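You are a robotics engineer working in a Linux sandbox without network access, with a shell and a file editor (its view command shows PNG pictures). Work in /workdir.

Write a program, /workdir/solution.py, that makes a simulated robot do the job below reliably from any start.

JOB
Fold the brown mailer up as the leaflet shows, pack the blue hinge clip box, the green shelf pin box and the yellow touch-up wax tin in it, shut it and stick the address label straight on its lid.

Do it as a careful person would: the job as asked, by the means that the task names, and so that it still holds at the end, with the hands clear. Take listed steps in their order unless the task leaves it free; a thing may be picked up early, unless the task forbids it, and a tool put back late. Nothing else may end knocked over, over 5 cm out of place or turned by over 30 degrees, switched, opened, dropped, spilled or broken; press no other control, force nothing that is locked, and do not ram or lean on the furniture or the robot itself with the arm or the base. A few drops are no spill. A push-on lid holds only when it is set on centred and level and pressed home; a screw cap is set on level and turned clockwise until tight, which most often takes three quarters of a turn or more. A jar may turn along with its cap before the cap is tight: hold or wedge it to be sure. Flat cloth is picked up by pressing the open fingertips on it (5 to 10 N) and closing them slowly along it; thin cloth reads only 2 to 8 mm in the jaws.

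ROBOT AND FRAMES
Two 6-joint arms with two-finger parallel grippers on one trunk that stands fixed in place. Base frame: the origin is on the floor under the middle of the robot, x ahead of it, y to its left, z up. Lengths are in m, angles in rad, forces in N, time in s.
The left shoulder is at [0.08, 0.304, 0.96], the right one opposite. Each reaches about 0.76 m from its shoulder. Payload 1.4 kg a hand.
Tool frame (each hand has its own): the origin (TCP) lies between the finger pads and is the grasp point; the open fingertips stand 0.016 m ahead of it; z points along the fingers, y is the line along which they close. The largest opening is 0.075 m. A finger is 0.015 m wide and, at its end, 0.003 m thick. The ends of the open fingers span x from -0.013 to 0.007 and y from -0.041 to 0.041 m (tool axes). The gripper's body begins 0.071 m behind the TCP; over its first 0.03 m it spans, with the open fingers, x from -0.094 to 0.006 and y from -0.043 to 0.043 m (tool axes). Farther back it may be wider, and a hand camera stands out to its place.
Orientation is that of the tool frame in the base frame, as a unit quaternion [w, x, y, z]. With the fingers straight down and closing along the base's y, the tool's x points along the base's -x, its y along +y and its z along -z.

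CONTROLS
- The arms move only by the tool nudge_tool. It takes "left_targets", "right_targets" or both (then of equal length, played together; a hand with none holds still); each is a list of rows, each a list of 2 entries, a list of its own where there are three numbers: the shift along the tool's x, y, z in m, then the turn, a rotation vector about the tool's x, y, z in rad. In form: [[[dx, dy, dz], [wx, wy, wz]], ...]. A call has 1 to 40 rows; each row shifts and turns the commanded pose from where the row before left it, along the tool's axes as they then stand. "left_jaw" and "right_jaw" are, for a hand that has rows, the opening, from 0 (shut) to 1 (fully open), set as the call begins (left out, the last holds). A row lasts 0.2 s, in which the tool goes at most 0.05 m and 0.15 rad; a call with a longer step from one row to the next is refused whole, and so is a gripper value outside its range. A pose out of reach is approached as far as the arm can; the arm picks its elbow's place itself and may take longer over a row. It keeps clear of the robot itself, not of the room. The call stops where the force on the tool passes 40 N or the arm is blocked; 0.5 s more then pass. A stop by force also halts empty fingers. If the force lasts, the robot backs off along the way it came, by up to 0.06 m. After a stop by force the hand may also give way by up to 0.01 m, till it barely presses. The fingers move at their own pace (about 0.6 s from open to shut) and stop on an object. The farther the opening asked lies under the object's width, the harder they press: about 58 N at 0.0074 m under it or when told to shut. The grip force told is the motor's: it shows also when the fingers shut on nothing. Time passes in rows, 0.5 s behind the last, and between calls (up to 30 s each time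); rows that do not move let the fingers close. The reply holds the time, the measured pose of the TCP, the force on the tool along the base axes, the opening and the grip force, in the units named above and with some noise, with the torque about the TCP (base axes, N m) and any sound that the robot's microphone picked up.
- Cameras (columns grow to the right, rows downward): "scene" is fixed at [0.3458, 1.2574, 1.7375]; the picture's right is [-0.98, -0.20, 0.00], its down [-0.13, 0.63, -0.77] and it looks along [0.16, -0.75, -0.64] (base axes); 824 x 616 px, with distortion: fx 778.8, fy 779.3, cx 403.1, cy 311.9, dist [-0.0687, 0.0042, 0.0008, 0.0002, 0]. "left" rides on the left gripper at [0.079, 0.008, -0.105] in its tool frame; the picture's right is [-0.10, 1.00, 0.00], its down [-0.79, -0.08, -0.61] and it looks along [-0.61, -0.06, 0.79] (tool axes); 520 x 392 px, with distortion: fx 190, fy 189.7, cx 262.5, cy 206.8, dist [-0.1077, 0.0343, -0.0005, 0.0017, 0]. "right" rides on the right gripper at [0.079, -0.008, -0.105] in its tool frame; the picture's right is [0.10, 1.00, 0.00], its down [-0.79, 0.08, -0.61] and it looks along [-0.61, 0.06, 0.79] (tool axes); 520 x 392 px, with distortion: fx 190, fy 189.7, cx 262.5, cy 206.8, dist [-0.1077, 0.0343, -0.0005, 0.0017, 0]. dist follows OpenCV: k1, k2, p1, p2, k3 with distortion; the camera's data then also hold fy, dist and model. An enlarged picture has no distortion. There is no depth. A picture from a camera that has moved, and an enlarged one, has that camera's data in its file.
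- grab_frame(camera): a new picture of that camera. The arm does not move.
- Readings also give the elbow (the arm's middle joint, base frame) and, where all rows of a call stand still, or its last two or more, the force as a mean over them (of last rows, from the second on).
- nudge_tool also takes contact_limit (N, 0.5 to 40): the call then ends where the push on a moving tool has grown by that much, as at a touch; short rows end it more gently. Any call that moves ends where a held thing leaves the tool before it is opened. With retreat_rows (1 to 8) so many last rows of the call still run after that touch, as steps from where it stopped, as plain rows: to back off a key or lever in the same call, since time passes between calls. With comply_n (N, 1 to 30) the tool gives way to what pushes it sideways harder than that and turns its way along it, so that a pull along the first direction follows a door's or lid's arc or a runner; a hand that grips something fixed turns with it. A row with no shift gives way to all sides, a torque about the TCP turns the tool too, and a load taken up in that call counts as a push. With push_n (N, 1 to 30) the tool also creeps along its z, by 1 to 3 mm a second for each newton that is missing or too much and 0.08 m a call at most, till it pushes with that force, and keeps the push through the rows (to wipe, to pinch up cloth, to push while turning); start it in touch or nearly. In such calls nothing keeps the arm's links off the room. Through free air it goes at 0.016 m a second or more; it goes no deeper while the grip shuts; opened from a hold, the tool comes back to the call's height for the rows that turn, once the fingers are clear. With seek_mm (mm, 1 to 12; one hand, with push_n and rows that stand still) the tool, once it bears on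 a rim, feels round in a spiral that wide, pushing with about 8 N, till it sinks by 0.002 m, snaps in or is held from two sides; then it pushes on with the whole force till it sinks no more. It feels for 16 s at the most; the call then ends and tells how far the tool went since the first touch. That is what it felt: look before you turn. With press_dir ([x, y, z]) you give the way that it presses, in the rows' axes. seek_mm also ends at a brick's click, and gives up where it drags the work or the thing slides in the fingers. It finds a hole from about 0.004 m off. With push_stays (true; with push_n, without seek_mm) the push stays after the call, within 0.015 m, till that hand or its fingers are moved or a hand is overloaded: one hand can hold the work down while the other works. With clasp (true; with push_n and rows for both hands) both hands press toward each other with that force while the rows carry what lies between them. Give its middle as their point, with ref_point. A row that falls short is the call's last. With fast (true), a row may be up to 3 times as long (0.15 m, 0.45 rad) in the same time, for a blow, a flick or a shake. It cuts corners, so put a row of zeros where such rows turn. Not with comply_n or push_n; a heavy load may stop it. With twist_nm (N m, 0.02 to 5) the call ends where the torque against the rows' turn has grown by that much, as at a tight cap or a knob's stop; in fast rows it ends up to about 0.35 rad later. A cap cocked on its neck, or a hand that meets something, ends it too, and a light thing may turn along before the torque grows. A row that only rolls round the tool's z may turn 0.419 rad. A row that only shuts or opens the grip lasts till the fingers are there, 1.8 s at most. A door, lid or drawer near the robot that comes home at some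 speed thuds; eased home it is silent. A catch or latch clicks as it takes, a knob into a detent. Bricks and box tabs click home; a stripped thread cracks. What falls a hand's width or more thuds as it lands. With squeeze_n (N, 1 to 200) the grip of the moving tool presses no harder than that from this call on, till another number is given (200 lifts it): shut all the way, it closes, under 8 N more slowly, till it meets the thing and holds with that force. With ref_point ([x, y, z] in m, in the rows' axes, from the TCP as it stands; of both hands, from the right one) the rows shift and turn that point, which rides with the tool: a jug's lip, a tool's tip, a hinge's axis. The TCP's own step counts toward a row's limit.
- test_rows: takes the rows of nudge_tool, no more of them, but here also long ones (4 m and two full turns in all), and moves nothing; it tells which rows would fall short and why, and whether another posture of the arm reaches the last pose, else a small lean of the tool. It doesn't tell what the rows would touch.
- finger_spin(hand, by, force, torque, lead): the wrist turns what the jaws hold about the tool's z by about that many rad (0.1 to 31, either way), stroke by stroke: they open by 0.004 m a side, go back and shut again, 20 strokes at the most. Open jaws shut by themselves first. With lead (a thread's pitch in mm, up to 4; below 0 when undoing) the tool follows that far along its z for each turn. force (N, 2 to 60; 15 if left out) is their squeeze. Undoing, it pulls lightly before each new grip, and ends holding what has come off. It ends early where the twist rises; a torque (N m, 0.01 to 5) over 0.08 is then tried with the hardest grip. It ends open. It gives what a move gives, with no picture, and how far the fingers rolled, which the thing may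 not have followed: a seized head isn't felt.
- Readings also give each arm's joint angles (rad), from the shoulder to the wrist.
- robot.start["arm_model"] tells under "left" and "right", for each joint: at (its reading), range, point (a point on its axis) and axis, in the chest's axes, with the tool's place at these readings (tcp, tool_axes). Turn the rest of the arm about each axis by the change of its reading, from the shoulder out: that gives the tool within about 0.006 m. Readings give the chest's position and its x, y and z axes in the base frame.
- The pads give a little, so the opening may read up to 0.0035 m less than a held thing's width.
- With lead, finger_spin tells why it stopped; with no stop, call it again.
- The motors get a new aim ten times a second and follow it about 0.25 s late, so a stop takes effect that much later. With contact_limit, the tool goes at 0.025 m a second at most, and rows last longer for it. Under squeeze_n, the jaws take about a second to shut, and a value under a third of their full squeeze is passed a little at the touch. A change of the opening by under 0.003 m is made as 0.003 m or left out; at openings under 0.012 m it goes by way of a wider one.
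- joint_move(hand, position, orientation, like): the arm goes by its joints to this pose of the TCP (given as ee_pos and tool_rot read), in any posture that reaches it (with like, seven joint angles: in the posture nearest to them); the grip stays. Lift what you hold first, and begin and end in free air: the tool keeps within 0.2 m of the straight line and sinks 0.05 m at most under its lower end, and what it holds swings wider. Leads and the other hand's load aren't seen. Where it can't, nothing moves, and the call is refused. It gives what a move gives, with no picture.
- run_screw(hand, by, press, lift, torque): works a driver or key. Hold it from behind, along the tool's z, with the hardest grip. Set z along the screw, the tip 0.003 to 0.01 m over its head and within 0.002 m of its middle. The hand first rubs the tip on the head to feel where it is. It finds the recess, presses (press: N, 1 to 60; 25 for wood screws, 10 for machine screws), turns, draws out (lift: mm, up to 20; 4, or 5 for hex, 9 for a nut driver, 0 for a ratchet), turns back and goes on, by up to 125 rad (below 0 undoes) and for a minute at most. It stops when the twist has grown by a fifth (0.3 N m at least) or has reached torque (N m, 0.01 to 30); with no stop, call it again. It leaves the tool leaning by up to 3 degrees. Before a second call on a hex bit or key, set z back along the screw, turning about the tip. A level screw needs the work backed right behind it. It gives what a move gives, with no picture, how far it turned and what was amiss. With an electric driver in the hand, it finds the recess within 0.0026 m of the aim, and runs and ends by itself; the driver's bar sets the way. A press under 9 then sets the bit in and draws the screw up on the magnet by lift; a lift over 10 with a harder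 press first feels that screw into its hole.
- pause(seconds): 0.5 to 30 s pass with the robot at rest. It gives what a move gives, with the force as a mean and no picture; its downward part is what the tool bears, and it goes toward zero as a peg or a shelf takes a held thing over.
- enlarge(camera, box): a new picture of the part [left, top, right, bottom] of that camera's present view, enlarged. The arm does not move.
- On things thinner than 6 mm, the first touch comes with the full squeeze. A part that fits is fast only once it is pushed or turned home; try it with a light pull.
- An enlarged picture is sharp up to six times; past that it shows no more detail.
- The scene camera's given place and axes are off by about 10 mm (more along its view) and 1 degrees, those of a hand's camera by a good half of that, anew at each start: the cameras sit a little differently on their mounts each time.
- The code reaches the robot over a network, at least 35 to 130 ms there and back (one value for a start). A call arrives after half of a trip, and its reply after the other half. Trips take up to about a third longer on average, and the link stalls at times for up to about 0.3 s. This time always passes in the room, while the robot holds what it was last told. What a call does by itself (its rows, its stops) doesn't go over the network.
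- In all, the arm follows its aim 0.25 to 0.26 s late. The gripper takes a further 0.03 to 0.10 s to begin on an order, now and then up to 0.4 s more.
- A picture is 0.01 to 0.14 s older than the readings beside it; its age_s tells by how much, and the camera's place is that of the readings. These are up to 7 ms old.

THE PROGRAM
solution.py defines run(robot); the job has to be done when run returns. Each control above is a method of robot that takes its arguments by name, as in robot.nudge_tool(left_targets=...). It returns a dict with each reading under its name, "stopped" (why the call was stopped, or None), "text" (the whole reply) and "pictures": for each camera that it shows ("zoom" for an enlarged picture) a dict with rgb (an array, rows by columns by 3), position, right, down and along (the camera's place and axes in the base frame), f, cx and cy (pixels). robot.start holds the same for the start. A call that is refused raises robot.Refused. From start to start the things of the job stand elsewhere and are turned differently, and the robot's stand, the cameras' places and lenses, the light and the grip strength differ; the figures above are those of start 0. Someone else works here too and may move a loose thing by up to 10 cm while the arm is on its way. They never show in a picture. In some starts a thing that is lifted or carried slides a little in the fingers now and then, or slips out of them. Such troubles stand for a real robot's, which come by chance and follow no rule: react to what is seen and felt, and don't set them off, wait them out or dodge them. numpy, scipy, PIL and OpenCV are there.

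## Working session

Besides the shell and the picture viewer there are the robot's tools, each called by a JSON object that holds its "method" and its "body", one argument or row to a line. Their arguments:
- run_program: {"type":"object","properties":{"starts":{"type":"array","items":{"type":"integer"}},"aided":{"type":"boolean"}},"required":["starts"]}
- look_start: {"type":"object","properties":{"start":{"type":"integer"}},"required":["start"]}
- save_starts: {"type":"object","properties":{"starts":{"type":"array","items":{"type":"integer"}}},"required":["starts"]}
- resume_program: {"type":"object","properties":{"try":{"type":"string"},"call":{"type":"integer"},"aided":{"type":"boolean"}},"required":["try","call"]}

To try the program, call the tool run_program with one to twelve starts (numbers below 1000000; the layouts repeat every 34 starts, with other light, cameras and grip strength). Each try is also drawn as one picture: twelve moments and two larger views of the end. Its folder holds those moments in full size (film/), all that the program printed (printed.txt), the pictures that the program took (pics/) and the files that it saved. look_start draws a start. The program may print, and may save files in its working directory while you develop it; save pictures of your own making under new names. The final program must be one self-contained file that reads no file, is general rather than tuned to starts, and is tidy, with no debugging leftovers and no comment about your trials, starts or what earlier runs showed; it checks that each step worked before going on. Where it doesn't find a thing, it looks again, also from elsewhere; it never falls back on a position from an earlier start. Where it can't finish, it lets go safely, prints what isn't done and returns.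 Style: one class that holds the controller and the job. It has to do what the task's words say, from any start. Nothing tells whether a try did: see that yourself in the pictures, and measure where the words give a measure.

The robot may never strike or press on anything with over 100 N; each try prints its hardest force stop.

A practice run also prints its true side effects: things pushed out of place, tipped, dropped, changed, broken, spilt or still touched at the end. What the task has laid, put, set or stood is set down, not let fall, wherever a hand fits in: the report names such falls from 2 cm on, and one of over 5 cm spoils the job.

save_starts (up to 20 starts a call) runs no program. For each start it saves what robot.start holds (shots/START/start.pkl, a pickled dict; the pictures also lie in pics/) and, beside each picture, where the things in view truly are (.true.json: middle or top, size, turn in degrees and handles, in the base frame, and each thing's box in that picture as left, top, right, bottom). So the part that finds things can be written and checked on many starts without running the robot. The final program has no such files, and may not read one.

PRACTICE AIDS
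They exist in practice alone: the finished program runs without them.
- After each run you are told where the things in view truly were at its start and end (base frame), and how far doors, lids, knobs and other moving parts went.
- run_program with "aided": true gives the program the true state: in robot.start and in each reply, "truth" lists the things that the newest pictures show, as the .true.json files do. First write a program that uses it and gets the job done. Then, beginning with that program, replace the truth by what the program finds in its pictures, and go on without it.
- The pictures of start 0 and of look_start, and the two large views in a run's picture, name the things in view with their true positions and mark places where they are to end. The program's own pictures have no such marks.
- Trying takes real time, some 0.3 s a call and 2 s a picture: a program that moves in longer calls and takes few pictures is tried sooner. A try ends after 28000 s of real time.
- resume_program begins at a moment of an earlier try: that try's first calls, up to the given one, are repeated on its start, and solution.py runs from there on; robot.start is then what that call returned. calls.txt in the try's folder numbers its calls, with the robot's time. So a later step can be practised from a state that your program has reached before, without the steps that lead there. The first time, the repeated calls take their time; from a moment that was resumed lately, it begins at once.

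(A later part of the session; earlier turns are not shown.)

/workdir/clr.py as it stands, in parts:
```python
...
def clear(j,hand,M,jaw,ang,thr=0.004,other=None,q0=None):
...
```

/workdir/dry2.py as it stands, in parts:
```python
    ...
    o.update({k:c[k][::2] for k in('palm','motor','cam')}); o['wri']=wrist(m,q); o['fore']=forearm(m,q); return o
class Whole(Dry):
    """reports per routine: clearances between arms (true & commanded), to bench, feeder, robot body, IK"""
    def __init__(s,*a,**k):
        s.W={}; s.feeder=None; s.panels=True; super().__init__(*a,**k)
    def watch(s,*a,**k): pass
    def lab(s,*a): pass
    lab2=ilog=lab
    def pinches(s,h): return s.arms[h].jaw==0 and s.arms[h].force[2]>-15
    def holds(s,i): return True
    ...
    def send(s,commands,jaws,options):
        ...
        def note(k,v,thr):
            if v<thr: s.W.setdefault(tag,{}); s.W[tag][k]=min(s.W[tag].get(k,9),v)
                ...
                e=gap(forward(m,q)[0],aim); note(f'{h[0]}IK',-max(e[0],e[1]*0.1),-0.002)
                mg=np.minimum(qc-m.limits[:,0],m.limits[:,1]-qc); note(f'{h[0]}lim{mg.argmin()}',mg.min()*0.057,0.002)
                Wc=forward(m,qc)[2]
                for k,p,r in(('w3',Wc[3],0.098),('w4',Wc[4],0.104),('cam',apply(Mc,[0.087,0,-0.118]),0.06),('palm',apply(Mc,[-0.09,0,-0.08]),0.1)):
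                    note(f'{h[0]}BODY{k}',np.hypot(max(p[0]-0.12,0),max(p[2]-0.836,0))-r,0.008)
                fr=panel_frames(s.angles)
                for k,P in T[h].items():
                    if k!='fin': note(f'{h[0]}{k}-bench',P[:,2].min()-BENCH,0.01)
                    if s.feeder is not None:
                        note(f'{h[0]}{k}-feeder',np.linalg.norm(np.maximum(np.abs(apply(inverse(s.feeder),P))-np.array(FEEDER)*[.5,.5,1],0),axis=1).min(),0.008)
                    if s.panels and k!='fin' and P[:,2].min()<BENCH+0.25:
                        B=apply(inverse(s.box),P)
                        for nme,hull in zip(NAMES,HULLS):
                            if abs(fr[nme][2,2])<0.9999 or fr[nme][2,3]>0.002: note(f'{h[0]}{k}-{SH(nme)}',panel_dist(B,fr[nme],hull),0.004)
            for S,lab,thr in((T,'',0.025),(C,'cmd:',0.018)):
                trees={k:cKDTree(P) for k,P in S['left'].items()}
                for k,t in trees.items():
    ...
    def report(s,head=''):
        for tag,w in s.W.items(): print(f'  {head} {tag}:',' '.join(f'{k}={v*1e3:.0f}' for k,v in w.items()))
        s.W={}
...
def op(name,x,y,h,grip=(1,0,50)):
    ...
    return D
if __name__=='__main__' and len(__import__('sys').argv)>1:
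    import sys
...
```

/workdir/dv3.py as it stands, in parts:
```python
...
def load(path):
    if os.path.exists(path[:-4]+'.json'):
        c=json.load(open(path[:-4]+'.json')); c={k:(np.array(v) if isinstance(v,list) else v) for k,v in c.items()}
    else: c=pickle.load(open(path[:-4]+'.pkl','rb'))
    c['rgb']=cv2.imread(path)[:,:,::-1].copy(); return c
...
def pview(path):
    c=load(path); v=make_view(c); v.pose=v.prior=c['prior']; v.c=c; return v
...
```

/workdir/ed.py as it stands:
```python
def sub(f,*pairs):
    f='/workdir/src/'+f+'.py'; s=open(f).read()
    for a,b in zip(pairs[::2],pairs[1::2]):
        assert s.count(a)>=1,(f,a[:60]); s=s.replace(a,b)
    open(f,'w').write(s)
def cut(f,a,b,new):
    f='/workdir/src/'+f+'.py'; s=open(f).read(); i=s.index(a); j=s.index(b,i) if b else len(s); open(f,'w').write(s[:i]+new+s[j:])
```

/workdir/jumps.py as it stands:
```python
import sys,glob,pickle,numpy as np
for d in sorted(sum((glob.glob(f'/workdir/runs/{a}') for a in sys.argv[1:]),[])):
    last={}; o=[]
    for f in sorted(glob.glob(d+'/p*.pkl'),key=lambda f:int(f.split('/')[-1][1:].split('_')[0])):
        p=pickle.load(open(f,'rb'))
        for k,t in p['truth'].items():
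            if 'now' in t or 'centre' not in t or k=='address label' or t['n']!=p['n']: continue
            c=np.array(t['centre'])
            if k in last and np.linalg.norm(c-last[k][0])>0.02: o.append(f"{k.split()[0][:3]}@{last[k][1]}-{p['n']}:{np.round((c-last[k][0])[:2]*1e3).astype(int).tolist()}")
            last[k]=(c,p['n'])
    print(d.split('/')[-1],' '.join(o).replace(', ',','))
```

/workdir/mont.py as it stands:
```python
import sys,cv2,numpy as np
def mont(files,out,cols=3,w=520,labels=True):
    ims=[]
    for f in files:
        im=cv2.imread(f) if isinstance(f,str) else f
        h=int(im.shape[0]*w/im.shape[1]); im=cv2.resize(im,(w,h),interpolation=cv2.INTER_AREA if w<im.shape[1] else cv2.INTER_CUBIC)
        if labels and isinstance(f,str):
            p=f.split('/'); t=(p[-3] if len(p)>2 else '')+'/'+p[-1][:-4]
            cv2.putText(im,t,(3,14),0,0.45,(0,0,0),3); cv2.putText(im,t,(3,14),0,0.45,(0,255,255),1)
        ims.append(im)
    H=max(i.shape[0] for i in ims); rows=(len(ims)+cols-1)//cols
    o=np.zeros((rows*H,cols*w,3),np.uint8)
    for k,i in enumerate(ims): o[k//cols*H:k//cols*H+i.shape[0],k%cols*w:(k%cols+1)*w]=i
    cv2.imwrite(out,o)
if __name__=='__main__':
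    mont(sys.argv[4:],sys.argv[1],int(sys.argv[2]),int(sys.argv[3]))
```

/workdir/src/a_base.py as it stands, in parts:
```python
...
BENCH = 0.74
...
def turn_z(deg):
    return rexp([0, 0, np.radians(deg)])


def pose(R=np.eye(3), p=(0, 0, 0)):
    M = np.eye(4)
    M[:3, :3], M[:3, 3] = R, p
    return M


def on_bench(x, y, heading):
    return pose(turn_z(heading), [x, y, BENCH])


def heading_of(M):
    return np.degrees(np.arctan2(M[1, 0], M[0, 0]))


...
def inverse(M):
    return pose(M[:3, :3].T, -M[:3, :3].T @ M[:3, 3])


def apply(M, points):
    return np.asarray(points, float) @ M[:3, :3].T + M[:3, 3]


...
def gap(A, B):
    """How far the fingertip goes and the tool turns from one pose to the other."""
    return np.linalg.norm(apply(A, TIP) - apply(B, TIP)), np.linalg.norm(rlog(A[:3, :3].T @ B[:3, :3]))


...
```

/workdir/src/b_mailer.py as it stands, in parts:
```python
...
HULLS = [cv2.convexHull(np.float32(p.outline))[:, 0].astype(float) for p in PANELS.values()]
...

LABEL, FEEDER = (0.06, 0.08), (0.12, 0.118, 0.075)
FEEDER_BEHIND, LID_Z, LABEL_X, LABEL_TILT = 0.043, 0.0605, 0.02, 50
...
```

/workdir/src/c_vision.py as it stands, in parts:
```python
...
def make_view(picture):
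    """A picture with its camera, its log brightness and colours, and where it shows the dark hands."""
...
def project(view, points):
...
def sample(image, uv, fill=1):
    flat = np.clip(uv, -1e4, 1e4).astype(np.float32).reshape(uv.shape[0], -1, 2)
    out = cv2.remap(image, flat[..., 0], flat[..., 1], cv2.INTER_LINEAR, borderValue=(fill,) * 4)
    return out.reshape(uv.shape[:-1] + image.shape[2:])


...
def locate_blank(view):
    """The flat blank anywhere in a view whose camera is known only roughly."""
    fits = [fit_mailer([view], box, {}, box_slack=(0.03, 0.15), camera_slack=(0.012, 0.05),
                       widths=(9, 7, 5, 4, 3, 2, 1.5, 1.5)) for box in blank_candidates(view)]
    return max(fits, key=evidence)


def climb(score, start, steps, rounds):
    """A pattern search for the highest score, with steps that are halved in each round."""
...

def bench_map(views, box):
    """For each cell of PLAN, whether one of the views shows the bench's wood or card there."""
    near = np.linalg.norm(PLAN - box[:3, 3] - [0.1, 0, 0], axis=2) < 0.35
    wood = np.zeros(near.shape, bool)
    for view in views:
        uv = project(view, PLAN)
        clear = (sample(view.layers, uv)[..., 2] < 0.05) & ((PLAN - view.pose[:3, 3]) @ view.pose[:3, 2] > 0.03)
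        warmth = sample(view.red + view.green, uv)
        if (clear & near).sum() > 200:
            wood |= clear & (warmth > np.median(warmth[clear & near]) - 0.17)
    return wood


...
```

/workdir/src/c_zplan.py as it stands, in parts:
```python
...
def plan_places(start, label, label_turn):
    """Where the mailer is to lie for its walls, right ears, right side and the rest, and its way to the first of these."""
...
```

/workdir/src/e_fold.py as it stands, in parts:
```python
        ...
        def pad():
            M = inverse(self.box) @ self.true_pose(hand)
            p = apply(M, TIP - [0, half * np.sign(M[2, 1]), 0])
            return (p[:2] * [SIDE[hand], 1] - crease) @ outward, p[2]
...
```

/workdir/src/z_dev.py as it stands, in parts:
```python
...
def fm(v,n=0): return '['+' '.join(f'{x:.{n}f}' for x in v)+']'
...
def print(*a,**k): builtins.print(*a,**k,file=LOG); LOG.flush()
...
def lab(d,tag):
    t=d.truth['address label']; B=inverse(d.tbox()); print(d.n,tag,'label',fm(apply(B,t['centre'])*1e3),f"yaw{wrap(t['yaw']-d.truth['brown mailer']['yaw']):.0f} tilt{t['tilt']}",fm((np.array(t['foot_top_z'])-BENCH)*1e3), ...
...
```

```bash
cd /workdir; cat > t13.py <<'E'
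exec(open('dry.py').read())
import json
def truth(s):
    th={}
    for f in glob.glob(f'/workdir/shots/{s%34}/pics/*.true.json'):
        for t in json.load(open(f))['things']: th[t['name']]=t
    return th
for s in range(34):
    T=truth(s); k=[n for n in T if 'leaflet' in n]; b=T['brown mailer']
    if s==2: print([T[n] for n in k], [n for n in T if 'mailer' not in n])
    t=T['address label']; lab=pose(turn_z(t['yaw']),t['centre']); pl=plan_places(on_bench(*b['centre'][:2],b['yaw']),lab,-88)
    print(s,'box',fm(np.array(b['centre'][:2])*100),'walls',fm(pl.walls[:2,3]*100),[ (fm(np.array(T[n]['centre'])*100),round(T[n]['yaw'])) for n in k])
E
python3 t13.py; sed -n '/^374/,/^386/p' runs/079_start30/log.txt | cut -c1-160
```

```text
0 box [45 12] walls [42 13] []
1 box [35 12] walls [42 3] []
[] ['blue hinge clip box', 'green shelf pin box', 'yellow touch-up wax tin', 'address label', 'label feeder']
2 box [44 2] walls [42 9] []
3 box [42 0] walls [42 3] []
4 box [46 3] walls [42 -2] []
5 box [49 -3] walls [45 -2] []
6 box [45 9] walls [42 5] []
7 box [38 15] walls [42 10] []
8 box [43 3] walls [42 -1] []
9 box [45 6] walls [42 14] []
10 box [47 7] walls [43 7] []
11 box [44 12] walls [42 8] []
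12 box [42 2] walls [42 0] []
13 box [47 2] walls [43 1] []
14 box [45 12] walls [42 6] []
15 box [39 14] walls [42 5] []
16 box [33 2] walls [42 4] []
17 box [37 10] walls [42 5] []
18 box [45 11] walls [42 7] []
19 box [40 12] walls [42 9] []
20 box [34 8] walls [42 4] []
21 box [32 -2] walls [42 -2] []
22 box [44 11] walls [42 10] []
23 box [42 9] walls [42 6] []
24 box [44 0] walls [42 -2] []
25 box [41 0] walls [42 0] []
26 box [46 19] walls [42 0] []
27 box [38 -1] walls [42 -2] []
28 box [40 -5] walls [42 -2] []
29 box [46 2] walls [43 -2] []
30 box [38 0] walls [42 -2] []
31 box [48 14] walls [44 8] []
32 box [42 -1] walls [42 -2] []
33 box [41 16] walls [42 14] []
374 recog 0.70 n210 low:89 lwt:82 liw:99 |  dbox[-4 -0 3]
381 seat 3 l tip[-96 -3 55] err[-2 -3 -8] F[-0 -0 -1] f8  dbox[67 -1 -7]
382 seat 12 l tip[-107 -11 33] err[-13 -11 -30] F[0 -0 -1] f7  dbox[67 -1 -7]
385 recog 0.68 n274 low:55 lwt:79 liw:100 |  dbox[6 4 1]
389 over l tip[-111 4 64] err[7 -3 5] F[3 2 -3] f19  dbox[-10 8 4]
391 rolled l tip[-77 16 28] err[-2 -10 -8] F[2 0 0] f21 liw=74 lwt=63 dbox[-9 7 4]
392 shut 0.009 31.3 l tip[-96 22 26] err[-2 -4 -4] F[-0 0 0] f20 liw=111 lwt=69 dbox[-9 8 4]
   !! 395 heard: click, click
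395 rubbed l tip[-99 24 19] err[-0 -2 4] F[-7 1 -6] f19 liw=99 lwt=81 dbox[-9 8 4]
399 recog 0.69 n202 low:88 lwt:83 liw:99 |  dbox[-6 1 2]
405 track 0.75 n550  |  dbox[-8 1 1]
== sides call 405 t=764
408 blue true [596 401 749] -170 tilt0 err [15 -10] -2 inbox [-411 247 9] 86 
412 blue true [596 401 749] -170 tilt0 err [21 -9] -3 inbox [-411 247 9] 86 
414 blue true [596 401 749] -170 tilt0 err [20 -13] -2 inbox [-411 247 9] 86 
     off [1 -1 -0] trim [0 0 0]
     off [0 -0 0] trim [0 0 0]
416 around l tip[-407 260 7] err[-0 0 -0] F[0 1 -2] f7  dbox[-8 1 1]
417 width 0.0513 l tip[-407 260 6] err[0 0 -2] F[0 1 -1] f6  dbox[-8 1 1]
421 track 0.75 n624  |  dbox[-8 2 2]
423 track 0.73 n265  |  dbox[-10 0 1]
     off [4 1 4] trim [0 0 0]
     off [0 2 1] trim [3 1 3]
     off [1 1 2] trim [3 2 4]
     off [-2 -1 -2] trim [4 3 5]
     off [-2 -0 2] trim [3 2 4]
     off [0 0 3] trim [2 2 5]
     off [0 -0 -4] trim [2 2 7]
     off [-1 -0 -1] trim [2 2 4]
     off [-0 -0 -3] trim [2 2 4]
     off [1 1 1] trim [2 2 2]
433 down l tip[27 5 13] err[-2 -3 -3] F[0 1 0] f5  dbox[-10 0 1]
434 set l tip[30 7 11] err[-4 -4 -0] F[0 1 1] f5  dbox[-10 0 1]
449 blue true [464 -96 752] -169 tilt0 err [4 -22] 0 inbox [36 -4 12] 87 
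462 blue true [347 391 752] -170 tilt0 err [15 -6] 1 inbox [30 -3 12] 87 
465 blue true [347 391 752] -170 tilt0 err [12 -8] 0 inbox [30 -3 12] 87 
475 blue true [347 392 752] -169 tilt0 err [15 -7] -1 inbox [29 -3 12] 87 
485 blue true [352 394 752] -170 tilt0 err [16 -6] 0 inbox [30 -3 12] 87 
     off [-0 1 1] trim [0 0 0]
     off [-0 1 1] trim [0 0 0]
487 around l tip[-464 18 6] err[0 -1 -1] F[0 1 -1] f2 bw=90 dbox[-504 4 -0]
488 width 0.0513 l tip[-463 17 6] err[1 -2 -2] F[-0 -0 1] f3  dbox[-503 4 -0]
492 track 0.24 n639  |  dbox[-284 -35 5]
496 track 0.34 n404  |  dbox[-284 -35 5]
   IK 498 right [0.008 0.031] [0.11 0.55 0.96 1.54 1.32 -0.62]
500 track 0.35 n531  |  dbox[-284 -35 5]
504 track 0.33 n383  |  dbox[-284 -35 5]
Traceback (most recent call last):
  File "solution.py", line 2139, in attempt
    try: f()
         ~^^
  File "solution.py", line 2066, in work
    self.pack(item)
    ~~~~~~~~~^^^^^^
  File "solution.py", line 1991, in pack
    self.put_in(item, tilt)
    ~~~~~~~~~~~^^^^^^^^^^^^
  File "solution.py", line 1804, in put_in
    self.watch()
    ~~~~~~~~~~^^
  File "solution.py", line 979, in watch
    raise Unfinished('the mailer is not to be seen')
<run_path>.Unfinished: the mailer is not to be seen
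```

```bash
cd /workdir; cat > t14.py <<'E'
import glob,pickle,numpy as np
seen={}
for d in sorted(glob.glob('/workdir/runs/07[5-9]_*')):
    s=int(d.split('start')[1])
    for f in sorted(glob.glob(d+'/p*.pkl'))[:40]:
        T=pickle.load(open(f,'rb'))['truth']; k=[n for n in T if 'leaf' in n]
        if k and s not in seen: seen[s]=T[k[0]]; print(s,{a:b for a,b in T[k[0]].items() if a not in('box','name','n')},[n for n in T if 'now' not in T[n]] if len(seen)==1 else '')
E
python3 t14.py | cut -c1-330; ls runs/079_start2/*.png | sed -n '30,44p' | tr '\n' ' '; python3 mont.py v/a.png 4 400 $(for s in 2 17 1 16 21 20 28 30 7 15 33 0; do echo shots/$s/pics/000_scene.png; done)
```

```text
1 {'centre': [0.79, 0.381, 0.873], 'size': [0.42, 0.193, 0.265], 'yaw': -80.0, 'tilt': 0, 'foot_top_z': [0.74, 1.005]} ['brown mailer', 'blue hinge clip box', 'inside', 'green shelf pin box', 'yellow touch-up wax tin', 'address label', 'label feeder', 'leaflet']
10 {'centre': [0.729, 0.46, 0.873], 'size': [0.42, 0.193, 0.265], 'yaw': -90.0, 'tilt': 0, 'foot_top_z': [0.74, 1.005]} 
2 {'centre': [0.693, 0.364, 0.873], 'size': [0.42, 0.193, 0.265], 'yaw': -77.0, 'tilt': 0, 'foot_top_z': [0.74, 1.005]} 
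3 {'centre': [0.787, 0.364, 0.873], 'size': [0.42, 0.193, 0.265], 'yaw': -94.0, 'tilt': 0, 'foot_top_z': [0.74, 1.005]} 
9 {'centre': [0.868, 0.422, 0.873], 'size': [0.42, 0.193, 0.265], 'yaw': -93.0, 'tilt': 0, 'foot_top_z': [0.74, 1.005]} 
32 {'centre': [0.817, 0.316, 0.873], 'size': [0.42, 0.193, 0.265], 'yaw': -90.0, 'tilt': 0, 'foot_top_z': [0.74, 1.005]} 
8 {'centre': [0.854, 0.417, 0.873], 'size': [0.42, 0.193, 0.265], 'yaw': -89.0, 'tilt': 0, 'foot_top_z': [0.74, 1.005]} 
12 {'centre': [0.766, 0.304, 0.873], 'size': [0.42, 0.193, 0.265], 'yaw': -96.0, 'tilt': 0, 'foot_top_z': [0.74, 1.005]} 
17 {'centre': [0.702, 0.374, 0.873], 'size': [0.42, 0.193, 0.265], 'yaw': -102.0, 'tilt': 0, 'foot_top_z': [0.74, 1.005]} 
19 {'centre': [0.788, 0.426, 0.873], 'size': [0.42, 0.193, 0.265], 'yaw': -87.0, 'tilt': 0, 'foot_top_z': [0.74, 1.005]} 
30 {'centre': [0.826, 0.327, 0.873], 'size': [0.42, 0.193, 0.265], 'yaw': -83.0, 'tilt': 0, 'foot_top_z': [0.74, 1.005]} 
runs/079_start2/p092_left.png runs/079_start2/p094_left.png runs/079_start2/p095_right.png runs/079_start2/p099_left.png runs/079_start2/p100_right.png runs/079_start2/p106_left.png runs/079_start2/p107_right.png runs/079_start2/p111_left.png runs/079_start2/p112_right.png runs/079_start2/p114_left.png runs/079_start2/p115_right.png runs/079_start2/p126_left.png runs/079_start2/p145_left.png runs/079_start2/p157_left.png runs/079_start2/p171_left.png 
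```

View /workdir/v/a.png

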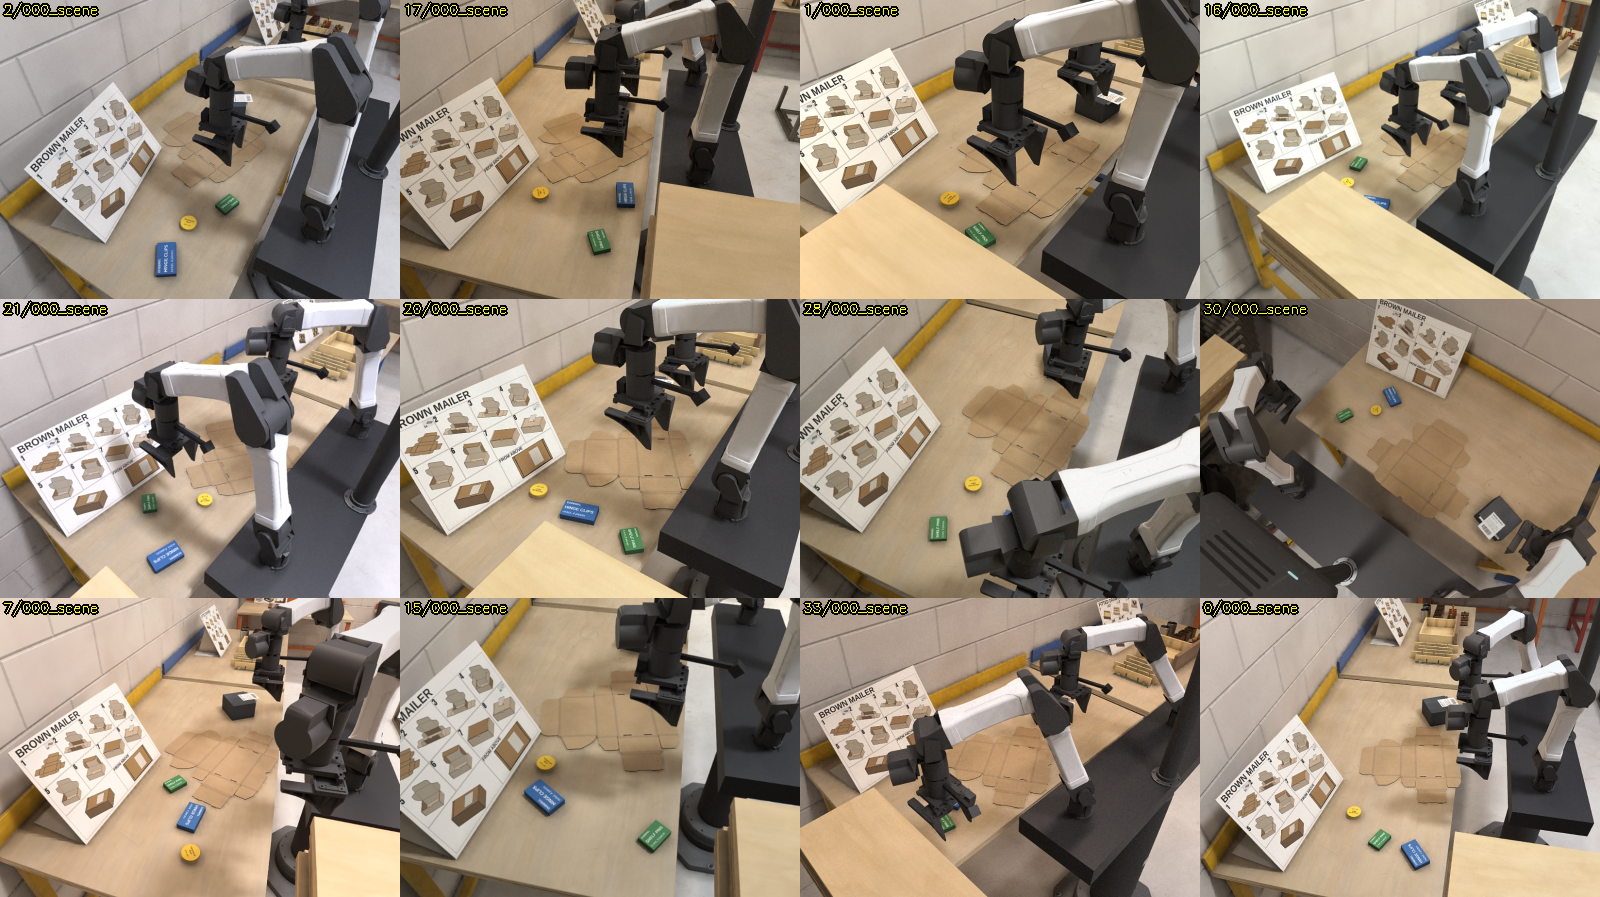

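```bash
cd /workdir
python3 - <<'E'
s=open('/workdir/dry2.py').read()
s=s.replace("s.feeder=None;","s.feeder=None; s.leaf=LEAF[0];").replace("class Whole(Dry):","LEAF=[None]; SHADOW=[]\ndef leaf_dist(L,P):\n    p=apply(inverse(L),P); d=np.c_[np.abs(p[:,0])-0.21,(0.728*p[:,2]-p[:,1]-0.0965)*0.808,p[:,2]-0.265]\n    return np.where((d<0).all(1),d.max(1),np.linalg.norm(np.maximum(d,0),axis=1)).min()\nclass Whole(Dry):")
s=s.replace("                    if s.feeder is not None:","                    SHADOW.append((tag,h,k,P[::5]))\n                    if s.leaf is not None: note(f'{h[0]}{k}-leaf',leaf_dist(s.leaf,P),0.02)\n                    if s.feeder is not None:")
open('/workdir/dry2.py','w').write(s)
E
cat > t12.py <<'E'
exec(open('dry2.py').read().split("if __name__=='__main__' and")[0])
for L,b in (((0.693,0.364,-77),(0.415,0.09,-81)),((0.702,0.374,-102),(0.415,0.05,-84))):
    LEAF[0]=on_bench(*L); SHADOW.clear(); print(L); D=op('back',*b); D.report()
    P=apply(on_bench(*b),np.pad(np.vstack(HULLS),((0,0),(0,1)))); print(' blank',leaf_dist(LEAF[0],P))
    for tag in sorted({t for t,*_ in SHADOW}):
        P=np.vstack([p for t,h,k,p in SHADOW if t==tag and h=='left'] or [np.zeros((1,3))]); P=P[P[:,2]<1.01]; 
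        if not len(P): continue
        e=P[:,0]-0.728*(P[:,2]-BENCH); i=e.argmax(); print('  ',tag,f'{e[i]:.3f}',fm(P[i],3))
E
python3 t12.py
```

```text
(0.693, 0.364, -77)
   raise_wall: lcam-bench=8 lIK=-26 llim3=1 lpalm-lw=-1
   push_back_wall: lwri-leaf=10 lpalm-lw=-1
   overbend<push_back_wall: lpalm-lw=-1
 blank -0.03506474185569451
   hold_down<lift_ear 0.539 [0.000 0.000 0.000]
   hold_down<op 0.539 [0.000 0.000 0.000]
   leave<hold_down 0.539 [0.000 0.000 0.000]
   leave<park 0.539 [0.000 0.000 0.000]
   lift_ear 0.477 [0.550 0.327 0.841]
   lift_rim 0.515 [0.555 0.296 0.796]
   overbend<push_back_wall 0.567 [0.616 0.358 0.807]
   park<op 0.440 [0.543 0.358 0.882]
   push_back_wall 0.579 [0.623 0.359 0.801]
   raise_wall 0.538 [0.605 0.399 0.832]
   unpress<leave 0.539 [0.000 0.000 0.000]
(0.702, 0.374, -102)
   lift_rim: Lfin/Rpalm=23
   raise_wall: lcam-bench=8 llim3=1 lIK=-26 lpalm-lw=-1
   push_back_wall: lfin-leaf=-5 lpalm-leaf=-11 lwri-leaf=-2 lpalm-lw=-1
   overbend<push_back_wall: lfin-leaf=4 lpalm-leaf=-2 lpalm-lw=-1 lwri-leaf=7
 blank -0.023519982381153073
   hold_down<lift_ear 0.539 [0.000 0.000 0.000]
   hold_down<op 0.539 [0.000 0.000 0.000]
   leave<hold_down 0.539 [0.000 0.000 0.000]
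   leave<park 0.539 [0.000 0.000 0.000]
   lift_ear 0.489 [0.563 0.280 0.841]
   lift_rim 0.526 [0.566 0.249 0.796]
   overbend<push_back_wall 0.579 [0.634 0.302 0.815]
   park<op 0.453 [0.556 0.311 0.882]
   push_back_wall 0.591 [0.641 0.303 0.809]
   raise_wall 0.556 [0.626 0.344 0.836]
   unpress<leave 0.539 [0.000 0.000 0.000]
```

```bash
cd /workdir; cat dv3.py | head -50; python3 mont.py v/a.png 4 400 $(ls runs/079_start17/p0[0-3]*_left.png | head -9) $(ls runs/079_start17/p0[0-3]*_right.png | sed -n '1p;6p;7p')
```

```text
import json,glob,pickle,sys,time,os
for _f in ('a_base','b_mailer','c_vision'): exec(open(f'/workdir/src/{_f}.py').read())
np.set_printoptions(precision=4,suppress=True,linewidth=200)
def load(path):
    if os.path.exists(path[:-4]+'.json'):
        c=json.load(open(path[:-4]+'.json')); c={k:(np.array(v) if isinstance(v,list) else v) for k,v in c.items()}
    else: c=pickle.load(open(path[:-4]+'.pkl','rb'))
    c['rgb']=cv2.imread(path)[:,:,::-1].copy(); return c
def truth(s):
    th={}
    for f in glob.glob(f'/workdir/shots/{s%34}/pics/*.true.json'):
        for t in json.load(open(f))['things']: th[t['name']]=t
    return th
def sheet(ims,cols,f='/workdir/v/a.png'):
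    h=max(i.shape[0] for i in ims); w=max(i.shape[1] for i in ims)
    ims=[cv2.copyMakeBorder(i,0,h-i.shape[0],0,w-i.shape[1],0) for i in ims]
    ims=list(ims)+[ims[0]*0]*(-len(ims)%cols); cv2.imwrite(f,np.vstack([np.hstack(ims[i:i+cols]) for i in range(0,len(ims),cols)]))
def draw(v,B,ang,scale=1.0,text=''):
    im=cv2.resize(v.rgb[:,:,::-1],None,fx=scale,fy=scale,interpolation=cv2.INTER_CUBIC if scale>=1 else cv2.INTER_AREA); L=panel_frames(ang)
    if B is not None:
      k,A,Bq,kind,_=visible_rims(v,np.array([B@L[n] for n in NAMES]))
      for a,b,c in zip(project(v,A),project(v,Bq),kind):
        a,b=a+(b-a)*0.25,b-(b-a)*0.25
        cv2.line(im,tuple(np.int32(((a+.5)*scale-.5)*16)),tuple(np.int32(((b+.5)*scale-.5)*16)),[(255,0,0),(0,160,0),(0,0,255),(255,0,255),(0,255,255),(255,255,255)][c],1,cv2.LINE_AA,4)
    cv2.putText(im,text,(2,14),0,0.5,(0,0,255),1)
    return im
def pview(path):
    c=load(path); v=make_view(c); v.pose=v.prior=c['prior']; v.c=c; return v
def tangles(c):
    return {k.replace('lid wing','wing'):t['now'] for k,t in c['truth'].items() if 'now' in t}
```

View /workdir/v/a.png

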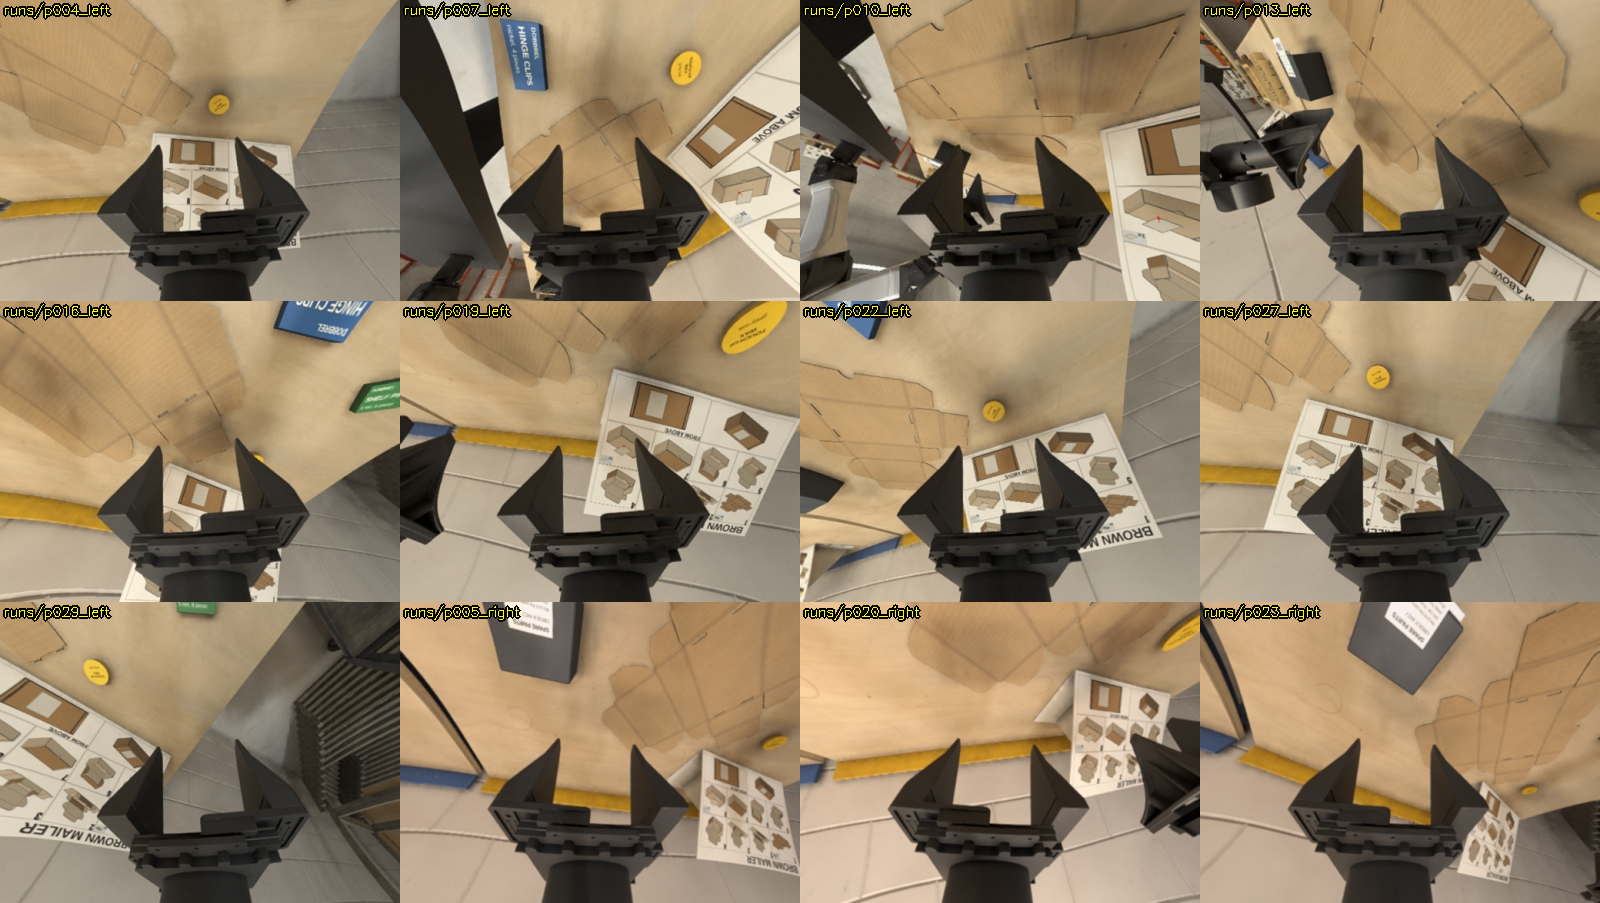

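```bash
cd /workdir; python3 - <<'E'
from ed import *
sub('b_mailer',"LABEL, FEEDER = (0.06, 0.08), (0.12, 0.118, 0.075)","LABEL, FEEDER, LEAFLET = (0.06, 0.08), (0.12, 0.118, 0.075), (0.42, 0.193)\nLEAFLET_SLOPE = np.array([0, 0.454, 0.891])")
sub('c_vision',"def bench_map(views, box):",'''def locate_leaflet(views):
    """Where the leaflet's stand is, from the pale foot and sides of its sheet against the bench: its pose and the score."""
    half, foot = LEAFLET[0] / 2, np.array([0, -LEAFLET[1] / 2, 0])
    rim = [(foot + [x, 0, 0], -LEAFLET_SLOPE) for x in np.linspace(-half, half, 18)[1:-1]]
    rim += [(foot + [s * half, 0, 0] + up * LEAFLET_SLOPE, [s, 0, 0]) for s, top in ((1, 0.12), (-1, 0.05))
            for up in np.arange(0.02, top, 0.015)]
    points, normals = (np.array(column) for column in zip(*rim))
    layers = []
    for view in views:
        warmth = view.red + view.green
        layers.append(np.dstack([np.clip((np.percentile(warmth, 80) - warmth - 0.1) / 0.15, 0, 1), view.layers[..., 2]]))

    def contrast(x, reach):
        across = apply(on_bench(*x), points[:, None] + normals[:, None] * reach * np.array([-1, -0.3, 0.3, 1])[:, None])
        seen = np.concatenate([sample(pale, project(view, across)) for view, pale in zip(views, layers)])
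        clear = seen[..., 1].max(1) < 0.3
        return (seen[..., 0] @ [0.5, 0.5, -0.5, -0.5] * clear).sum() / (clear.sum() + 0.3 * (~clear).sum())

    starts = [(x, y, h) for x in np.arange(0.62, 0.95, 0.03) for y in np.arange(0.2, 0.56, 0.05) for h in (-102, -90, -78)]
    x, _ = max((climb(lambda x: contrast(x, 0.025), start, (0.015, 0.025, 5), 2)
                for start in sorted(starts, key=lambda x: -contrast(x, 0.04))[:4]), key=lambda result: result[1])
    x, score = climb(lambda x: contrast(x, 0.01), x, (0.005, 0.008, 2), 3)
    return SimpleNamespace(pose=on_bench(*x), score=score)


def bench_map(views, box):''')
E
cat > t14.py <<'E'
exec(open('dv3.py').read())
seen=set()
for d in sorted(glob.glob('/workdir/runs/07[7-9]_*')):
    fs=sorted(glob.glob(d+'/p0[0-3]*_left.png'))[5:9]; vs=[pview(f) for f in fs]
    T=[pickle.load(open(f,'rb'))['truth'].get('leaflet') for f in sorted(glob.glob(d+'/p0[0-5]*.pkl'))]; T=[t for t in T if t]
    t0=time.time(); f=locate_leaflet(vs); P=f.pose
    print(d[-11:],f'{f.score:.2f}',np.round([P[0,3],P[1,3],heading_of(P)],3),np.round(np.r_[(P[:2,3]-T[0]['centre'][:2])*1e3,heading_of(P)-T[0]['yaw']]) if T else '',f'{time.time()-t0:.1f}s')
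E
python3 t14.py
```

```text
/077_start0 0.69 [  0.888   0.466 -99.   ]  0.1s
/077_start1 0.73 [  0.793   0.379 -81.5  ] [ 3. -2. -2.] 0.1s
077_start10 0.74 [  0.748   0.448 -91.   ] [ 19. -12.  -1.] 0.1s
/077_start2 0.67 [  0.695   0.368 -77.   ] [2. 5. 0.] 0.1s
/077_start3 0.78 [  0.805   0.348 -95.   ] [ 18. -16.  -1.] 0.1s
/077_start4 0.66 [  0.861   0.31  -88.   ]  0.1s
/077_start5 0.58 [  0.869   0.31  -87.5  ]  0.1s
/077_start9 0.69 [  0.888   0.404 -94.   ] [ 20. -18.  -1.] 0.1s
/078_start1 0.73 [  0.793   0.379 -81.5  ] [ 3. -2. -2.] 0.1s
/078_start2 0.66 [  0.694   0.368 -77.   ] [1. 5. 0.] 0.1s
/078_start3 0.78 [  0.805   0.348 -95.   ] [ 18. -16.  -1.] 0.1s
078_start32 0.68 [  0.823   0.312 -90.   ] [ 6. -4.  0.] 0.1s
/078_start5 0.58 [  0.868   0.312 -88.5  ]  0.1s
/078_start8 0.66 [  0.869   0.412 -91.   ] [15. -5. -2.] 0.1s
/079_start1 0.72 [  0.793   0.379 -81.5  ] [ 3. -2. -2.] 0.1s
079_start12 0.68 [  0.761   0.31  -95.5  ] [-5.  7.  0.] 0.1s
079_start17 0.71 [   0.701    0.371 -102.5  ] [-1. -3. -0.] 0.1s
079_start19 0.75 [  0.77    0.448 -85.   ] [-18.  22.   2.] 0.1s
/079_start2 0.67 [  0.695   0.368 -77.   ] [2. 5. 0.] 0.1s
/079_start3 0.78 [  0.805   0.348 -95.   ] [ 18. -16.  -1.] 0.1s
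079_start30 0.75 [  0.841   0.312 -85.   ] [ 15. -15.  -2.] 0.1s
/079_start9 0.68 [  0.888   0.404 -94.   ] [ 20. -18.  -1.] 0.1s
```

```bash
cd /workdir; cat > t15.py <<'E'
exec(open('dv3.py').read())
R={}
for s in range(34):
    T=truth(s); b=T['brown mailer']; B=on_bench(*b['centre'][:2],b['yaw']); vs=[]
    for cam in ('scene','left'):
        v=make_view(load(f'shots/{s}/pics/000_{cam}.png')); f=locate_blank(v)
        if f.score>0.48 and gap(f.box,B)[0]<0.08: v.pose=v.prior=B@inverse(f.box)@f.poses[0]; vs.append(v)
    f=locate_leaflet(vs); P=f.pose; R[s]=(P[0,3],P[1,3],heading_of(P)); c=apply(P,[0.21,-0.0965,0]); lab=T['address label']
    print(s,len(vs),f'{f.score:.2f}',np.round(R[s],2),'corner',np.round(c[:2],2),'box',np.round([*b['centre'][:2],b['yaw']],2),'label',np.round([*lab['centre'][:2],lab['yaw']],2))
pickle.dump(R,open('leaf.pkl','wb'))
E
python3 t15.py | sed -E 's/ +/ /g'
```

```text
0 2 0.76 [ 0.89 0.48 -98. ] corner [0.76 0.28] box [ 0.45 0.12 -80. ] label [ 0.42 -0.21 -62. ]
1 2 0.73 [ 0.79 0.38 -80.5 ] corner [0.73 0.16] box [ 0.35 0.12 -93. ] label [ 0.34 -0.27 -97. ]
2 2 0.61 [ 0.7 0.37 -77. ] corner [0.65 0.14] box [ 0.44 0.02 -105. ] label [ 0.48 -0.23 -59. ]
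3 2 0.80 [ 0.79 0.36 -93.5 ] corner [0.68 0.16] box [ 0.42 0. -120. ] label [ 0.35 -0.3 -70. ]
4 2 0.73 [ 0.87 0.28 -89.5 ] corner [0.78 0.06] box [ 0.46 0.03 -124. ] label [ 0.46 -0.36 -104. ]
5 2 0.61 [ 0.87 0.31 -86. ] corner [0.79 0.1 ] box [ 0.49 -0.03 -89. ] label [ 0.65 -0.3 -87. ]
6 2 0.74 [ 0.83 0.33 -86. ] corner [0.75 0.12] box [ 0.45 0.09 -118. ] label [ 0.37 -0.25 -123. ]
7 1 0.97 [ 0.78 0.38 -96. ] corner [0.66 0.18] box [ 0.38 0.15 -106. ] label [ 0.4 -0.24 -56. ]
8 2 0.69 [ 0.86 0.42 -88.5 ] corner [0.76 0.21] box [ 0.43 0.03 -84. ] label [ 0.49 -0.32 -54. ]
9 2 0.66 [ 0.87 0.42 -93. ] corner [0.77 0.21] box [ 0.45 0.06 44. ] label [ 0.51 -0.14 -121. ]
10 2 0.77 [ 0.74 0.46 -90.5 ] corner [0.64 0.25] box [ 0.47 0.07 32. ] label [ 0.4 -0.24 -90. ]
11 2 0.65 [ 0.86 0.46 -101. ] corner [0.72 0.27] box [ 0.44 0.12 -107. ] label [ 0.48 -0.22 -92. ]
12 2 0.79 [ 0.77 0.3 -96. ] corner [0.65 0.1 ] box [ 0.42 0.02 -101. ] label [ 0.36 -0.33 -72. ]
13 2 0.77 [ 0.82 0.29 -86. ] corner [0.74 0.08] box [ 0.47 0.02 -135. ] label [ 0.44 -0.31 -73. ]
14 2 0.74 [ 0.9 0.38 -82.5 ] corner [0.83 0.16] box [ 0.45 0.12 -95. ] label [ 0.41 -0.24 -106. ]
15 2 0.79 [ 0.77 0.46 -99. ] corner [0.64 0.26] box [ 0.39 0.14 -76. ] label [ 0.38 -0.26 -101. ]
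16 2 0.82 [ 0.76 0.36 -97.5 ] corner [0.63 0.17] box [ 0.33 0.02 -93. ] label [ 0.36 -0.29 -74. ]
17 2 0.77 [ 0.71 0.37 -101.5 ] corner [0.57 0.18] box [ 0.37 0.1 -131. ] label [ 0.33 -0.25 -93. ]
18 2 0.75 [ 0.89 0.36 -83.5 ] corner [0.82 0.14] box [ 0.45 0.11 -80. ] label [ 0.51 -0.23 -55. ]
19 2 0.71 [ 0.79 0.42 -86.5 ] corner [0.71 0.21] box [ 0.4 0.12 -117. ] label [ 0.33 -0.19 -128. ]
20 2 0.80 [ 0.7 0.42 -96. ] corner [0.58 0.22] box [ 0.34 0.08 -58. ] label [ 0.48 -0.26 -71. ]
21 2 0.51 [ 0.66 0.36 -93.5 ] corner [0.55 0.15] box [ 0.32 -0.02 -124. ] label [ 0.37 -0.34 -74. ]
22 2 0.72 [ 0.86 0.36 -88. ] corner [0.77 0.15] box [ 0.44 0.11 -75. ] label [ 0.37 -0.2 -114. ]
23 2 0.79 [ 0.82 0.36 -96.5 ] corner [0.7 0.16] box [ 0.42 0.09 -120. ] label [ 0.45 -0.23 -106. ]
24 2 0.70 [ 0.81 0.32 -72.5 ] corner [0.78 0.09] box [ 0.44 0. -82. ] label [ 0.5 -0.36 -82. ]
25 2 0.82 [ 0.82 0.31 -101.5 ] corner [0.69 0.12] box [ 0.41 0. -70. ] label [ 0.53 -0.27 -99. ]
26 2 0.69 [ 0.84 0.45 -74. ] corner [0.81 0.22] box [ 0.46 0.19 -105. ] label [ 0.63 -0.22 -94. ]
27 1 0.63 [ 0.64 0.34 -81. ] corner [0.58 0.12] box [ 0.38 -0.01 -115. ] label [ 0.41 -0.39 -55. ]
28 2 0.78 [ 0.82 0.25 -91.5 ] corner [0.72 0.05] box [ 0.4 -0.05 -101. ] label [ 0.4 -0.4 -64. ]
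29 2 0.66 [ 0.88 0.3 -99.5 ] corner [0.75 0.11] box [ 0.46 0.02 -99. ] label [ 0.52 -0.34 -60. ]
30 2 0.70 [ 0.83 0.33 -83. ] corner [0.76 0.11] box [ 0.38 0. -91. ] label [ 0.37 -0.32 -106. ]
31 2 0.69 [ 0.91 0.37 -94. ] corner [0.79 0.17] box [ 0.48 0.14 -88. ] label [ 0.48 -0.26 -56. ]
32 2 0.73 [ 0.82 0.31 -90. ] corner [0.72 0.1 ] box [ 0.42 -0.01 -96. ] label [ 0.52 -0.32 -111. ]
33 2 0.36 [ 0.8 0.48 -82.5 ] corner [0.73 0.25] box [ 0.41 0.16 -57. ] label [ 0.47 -0.17 -63. ]
```

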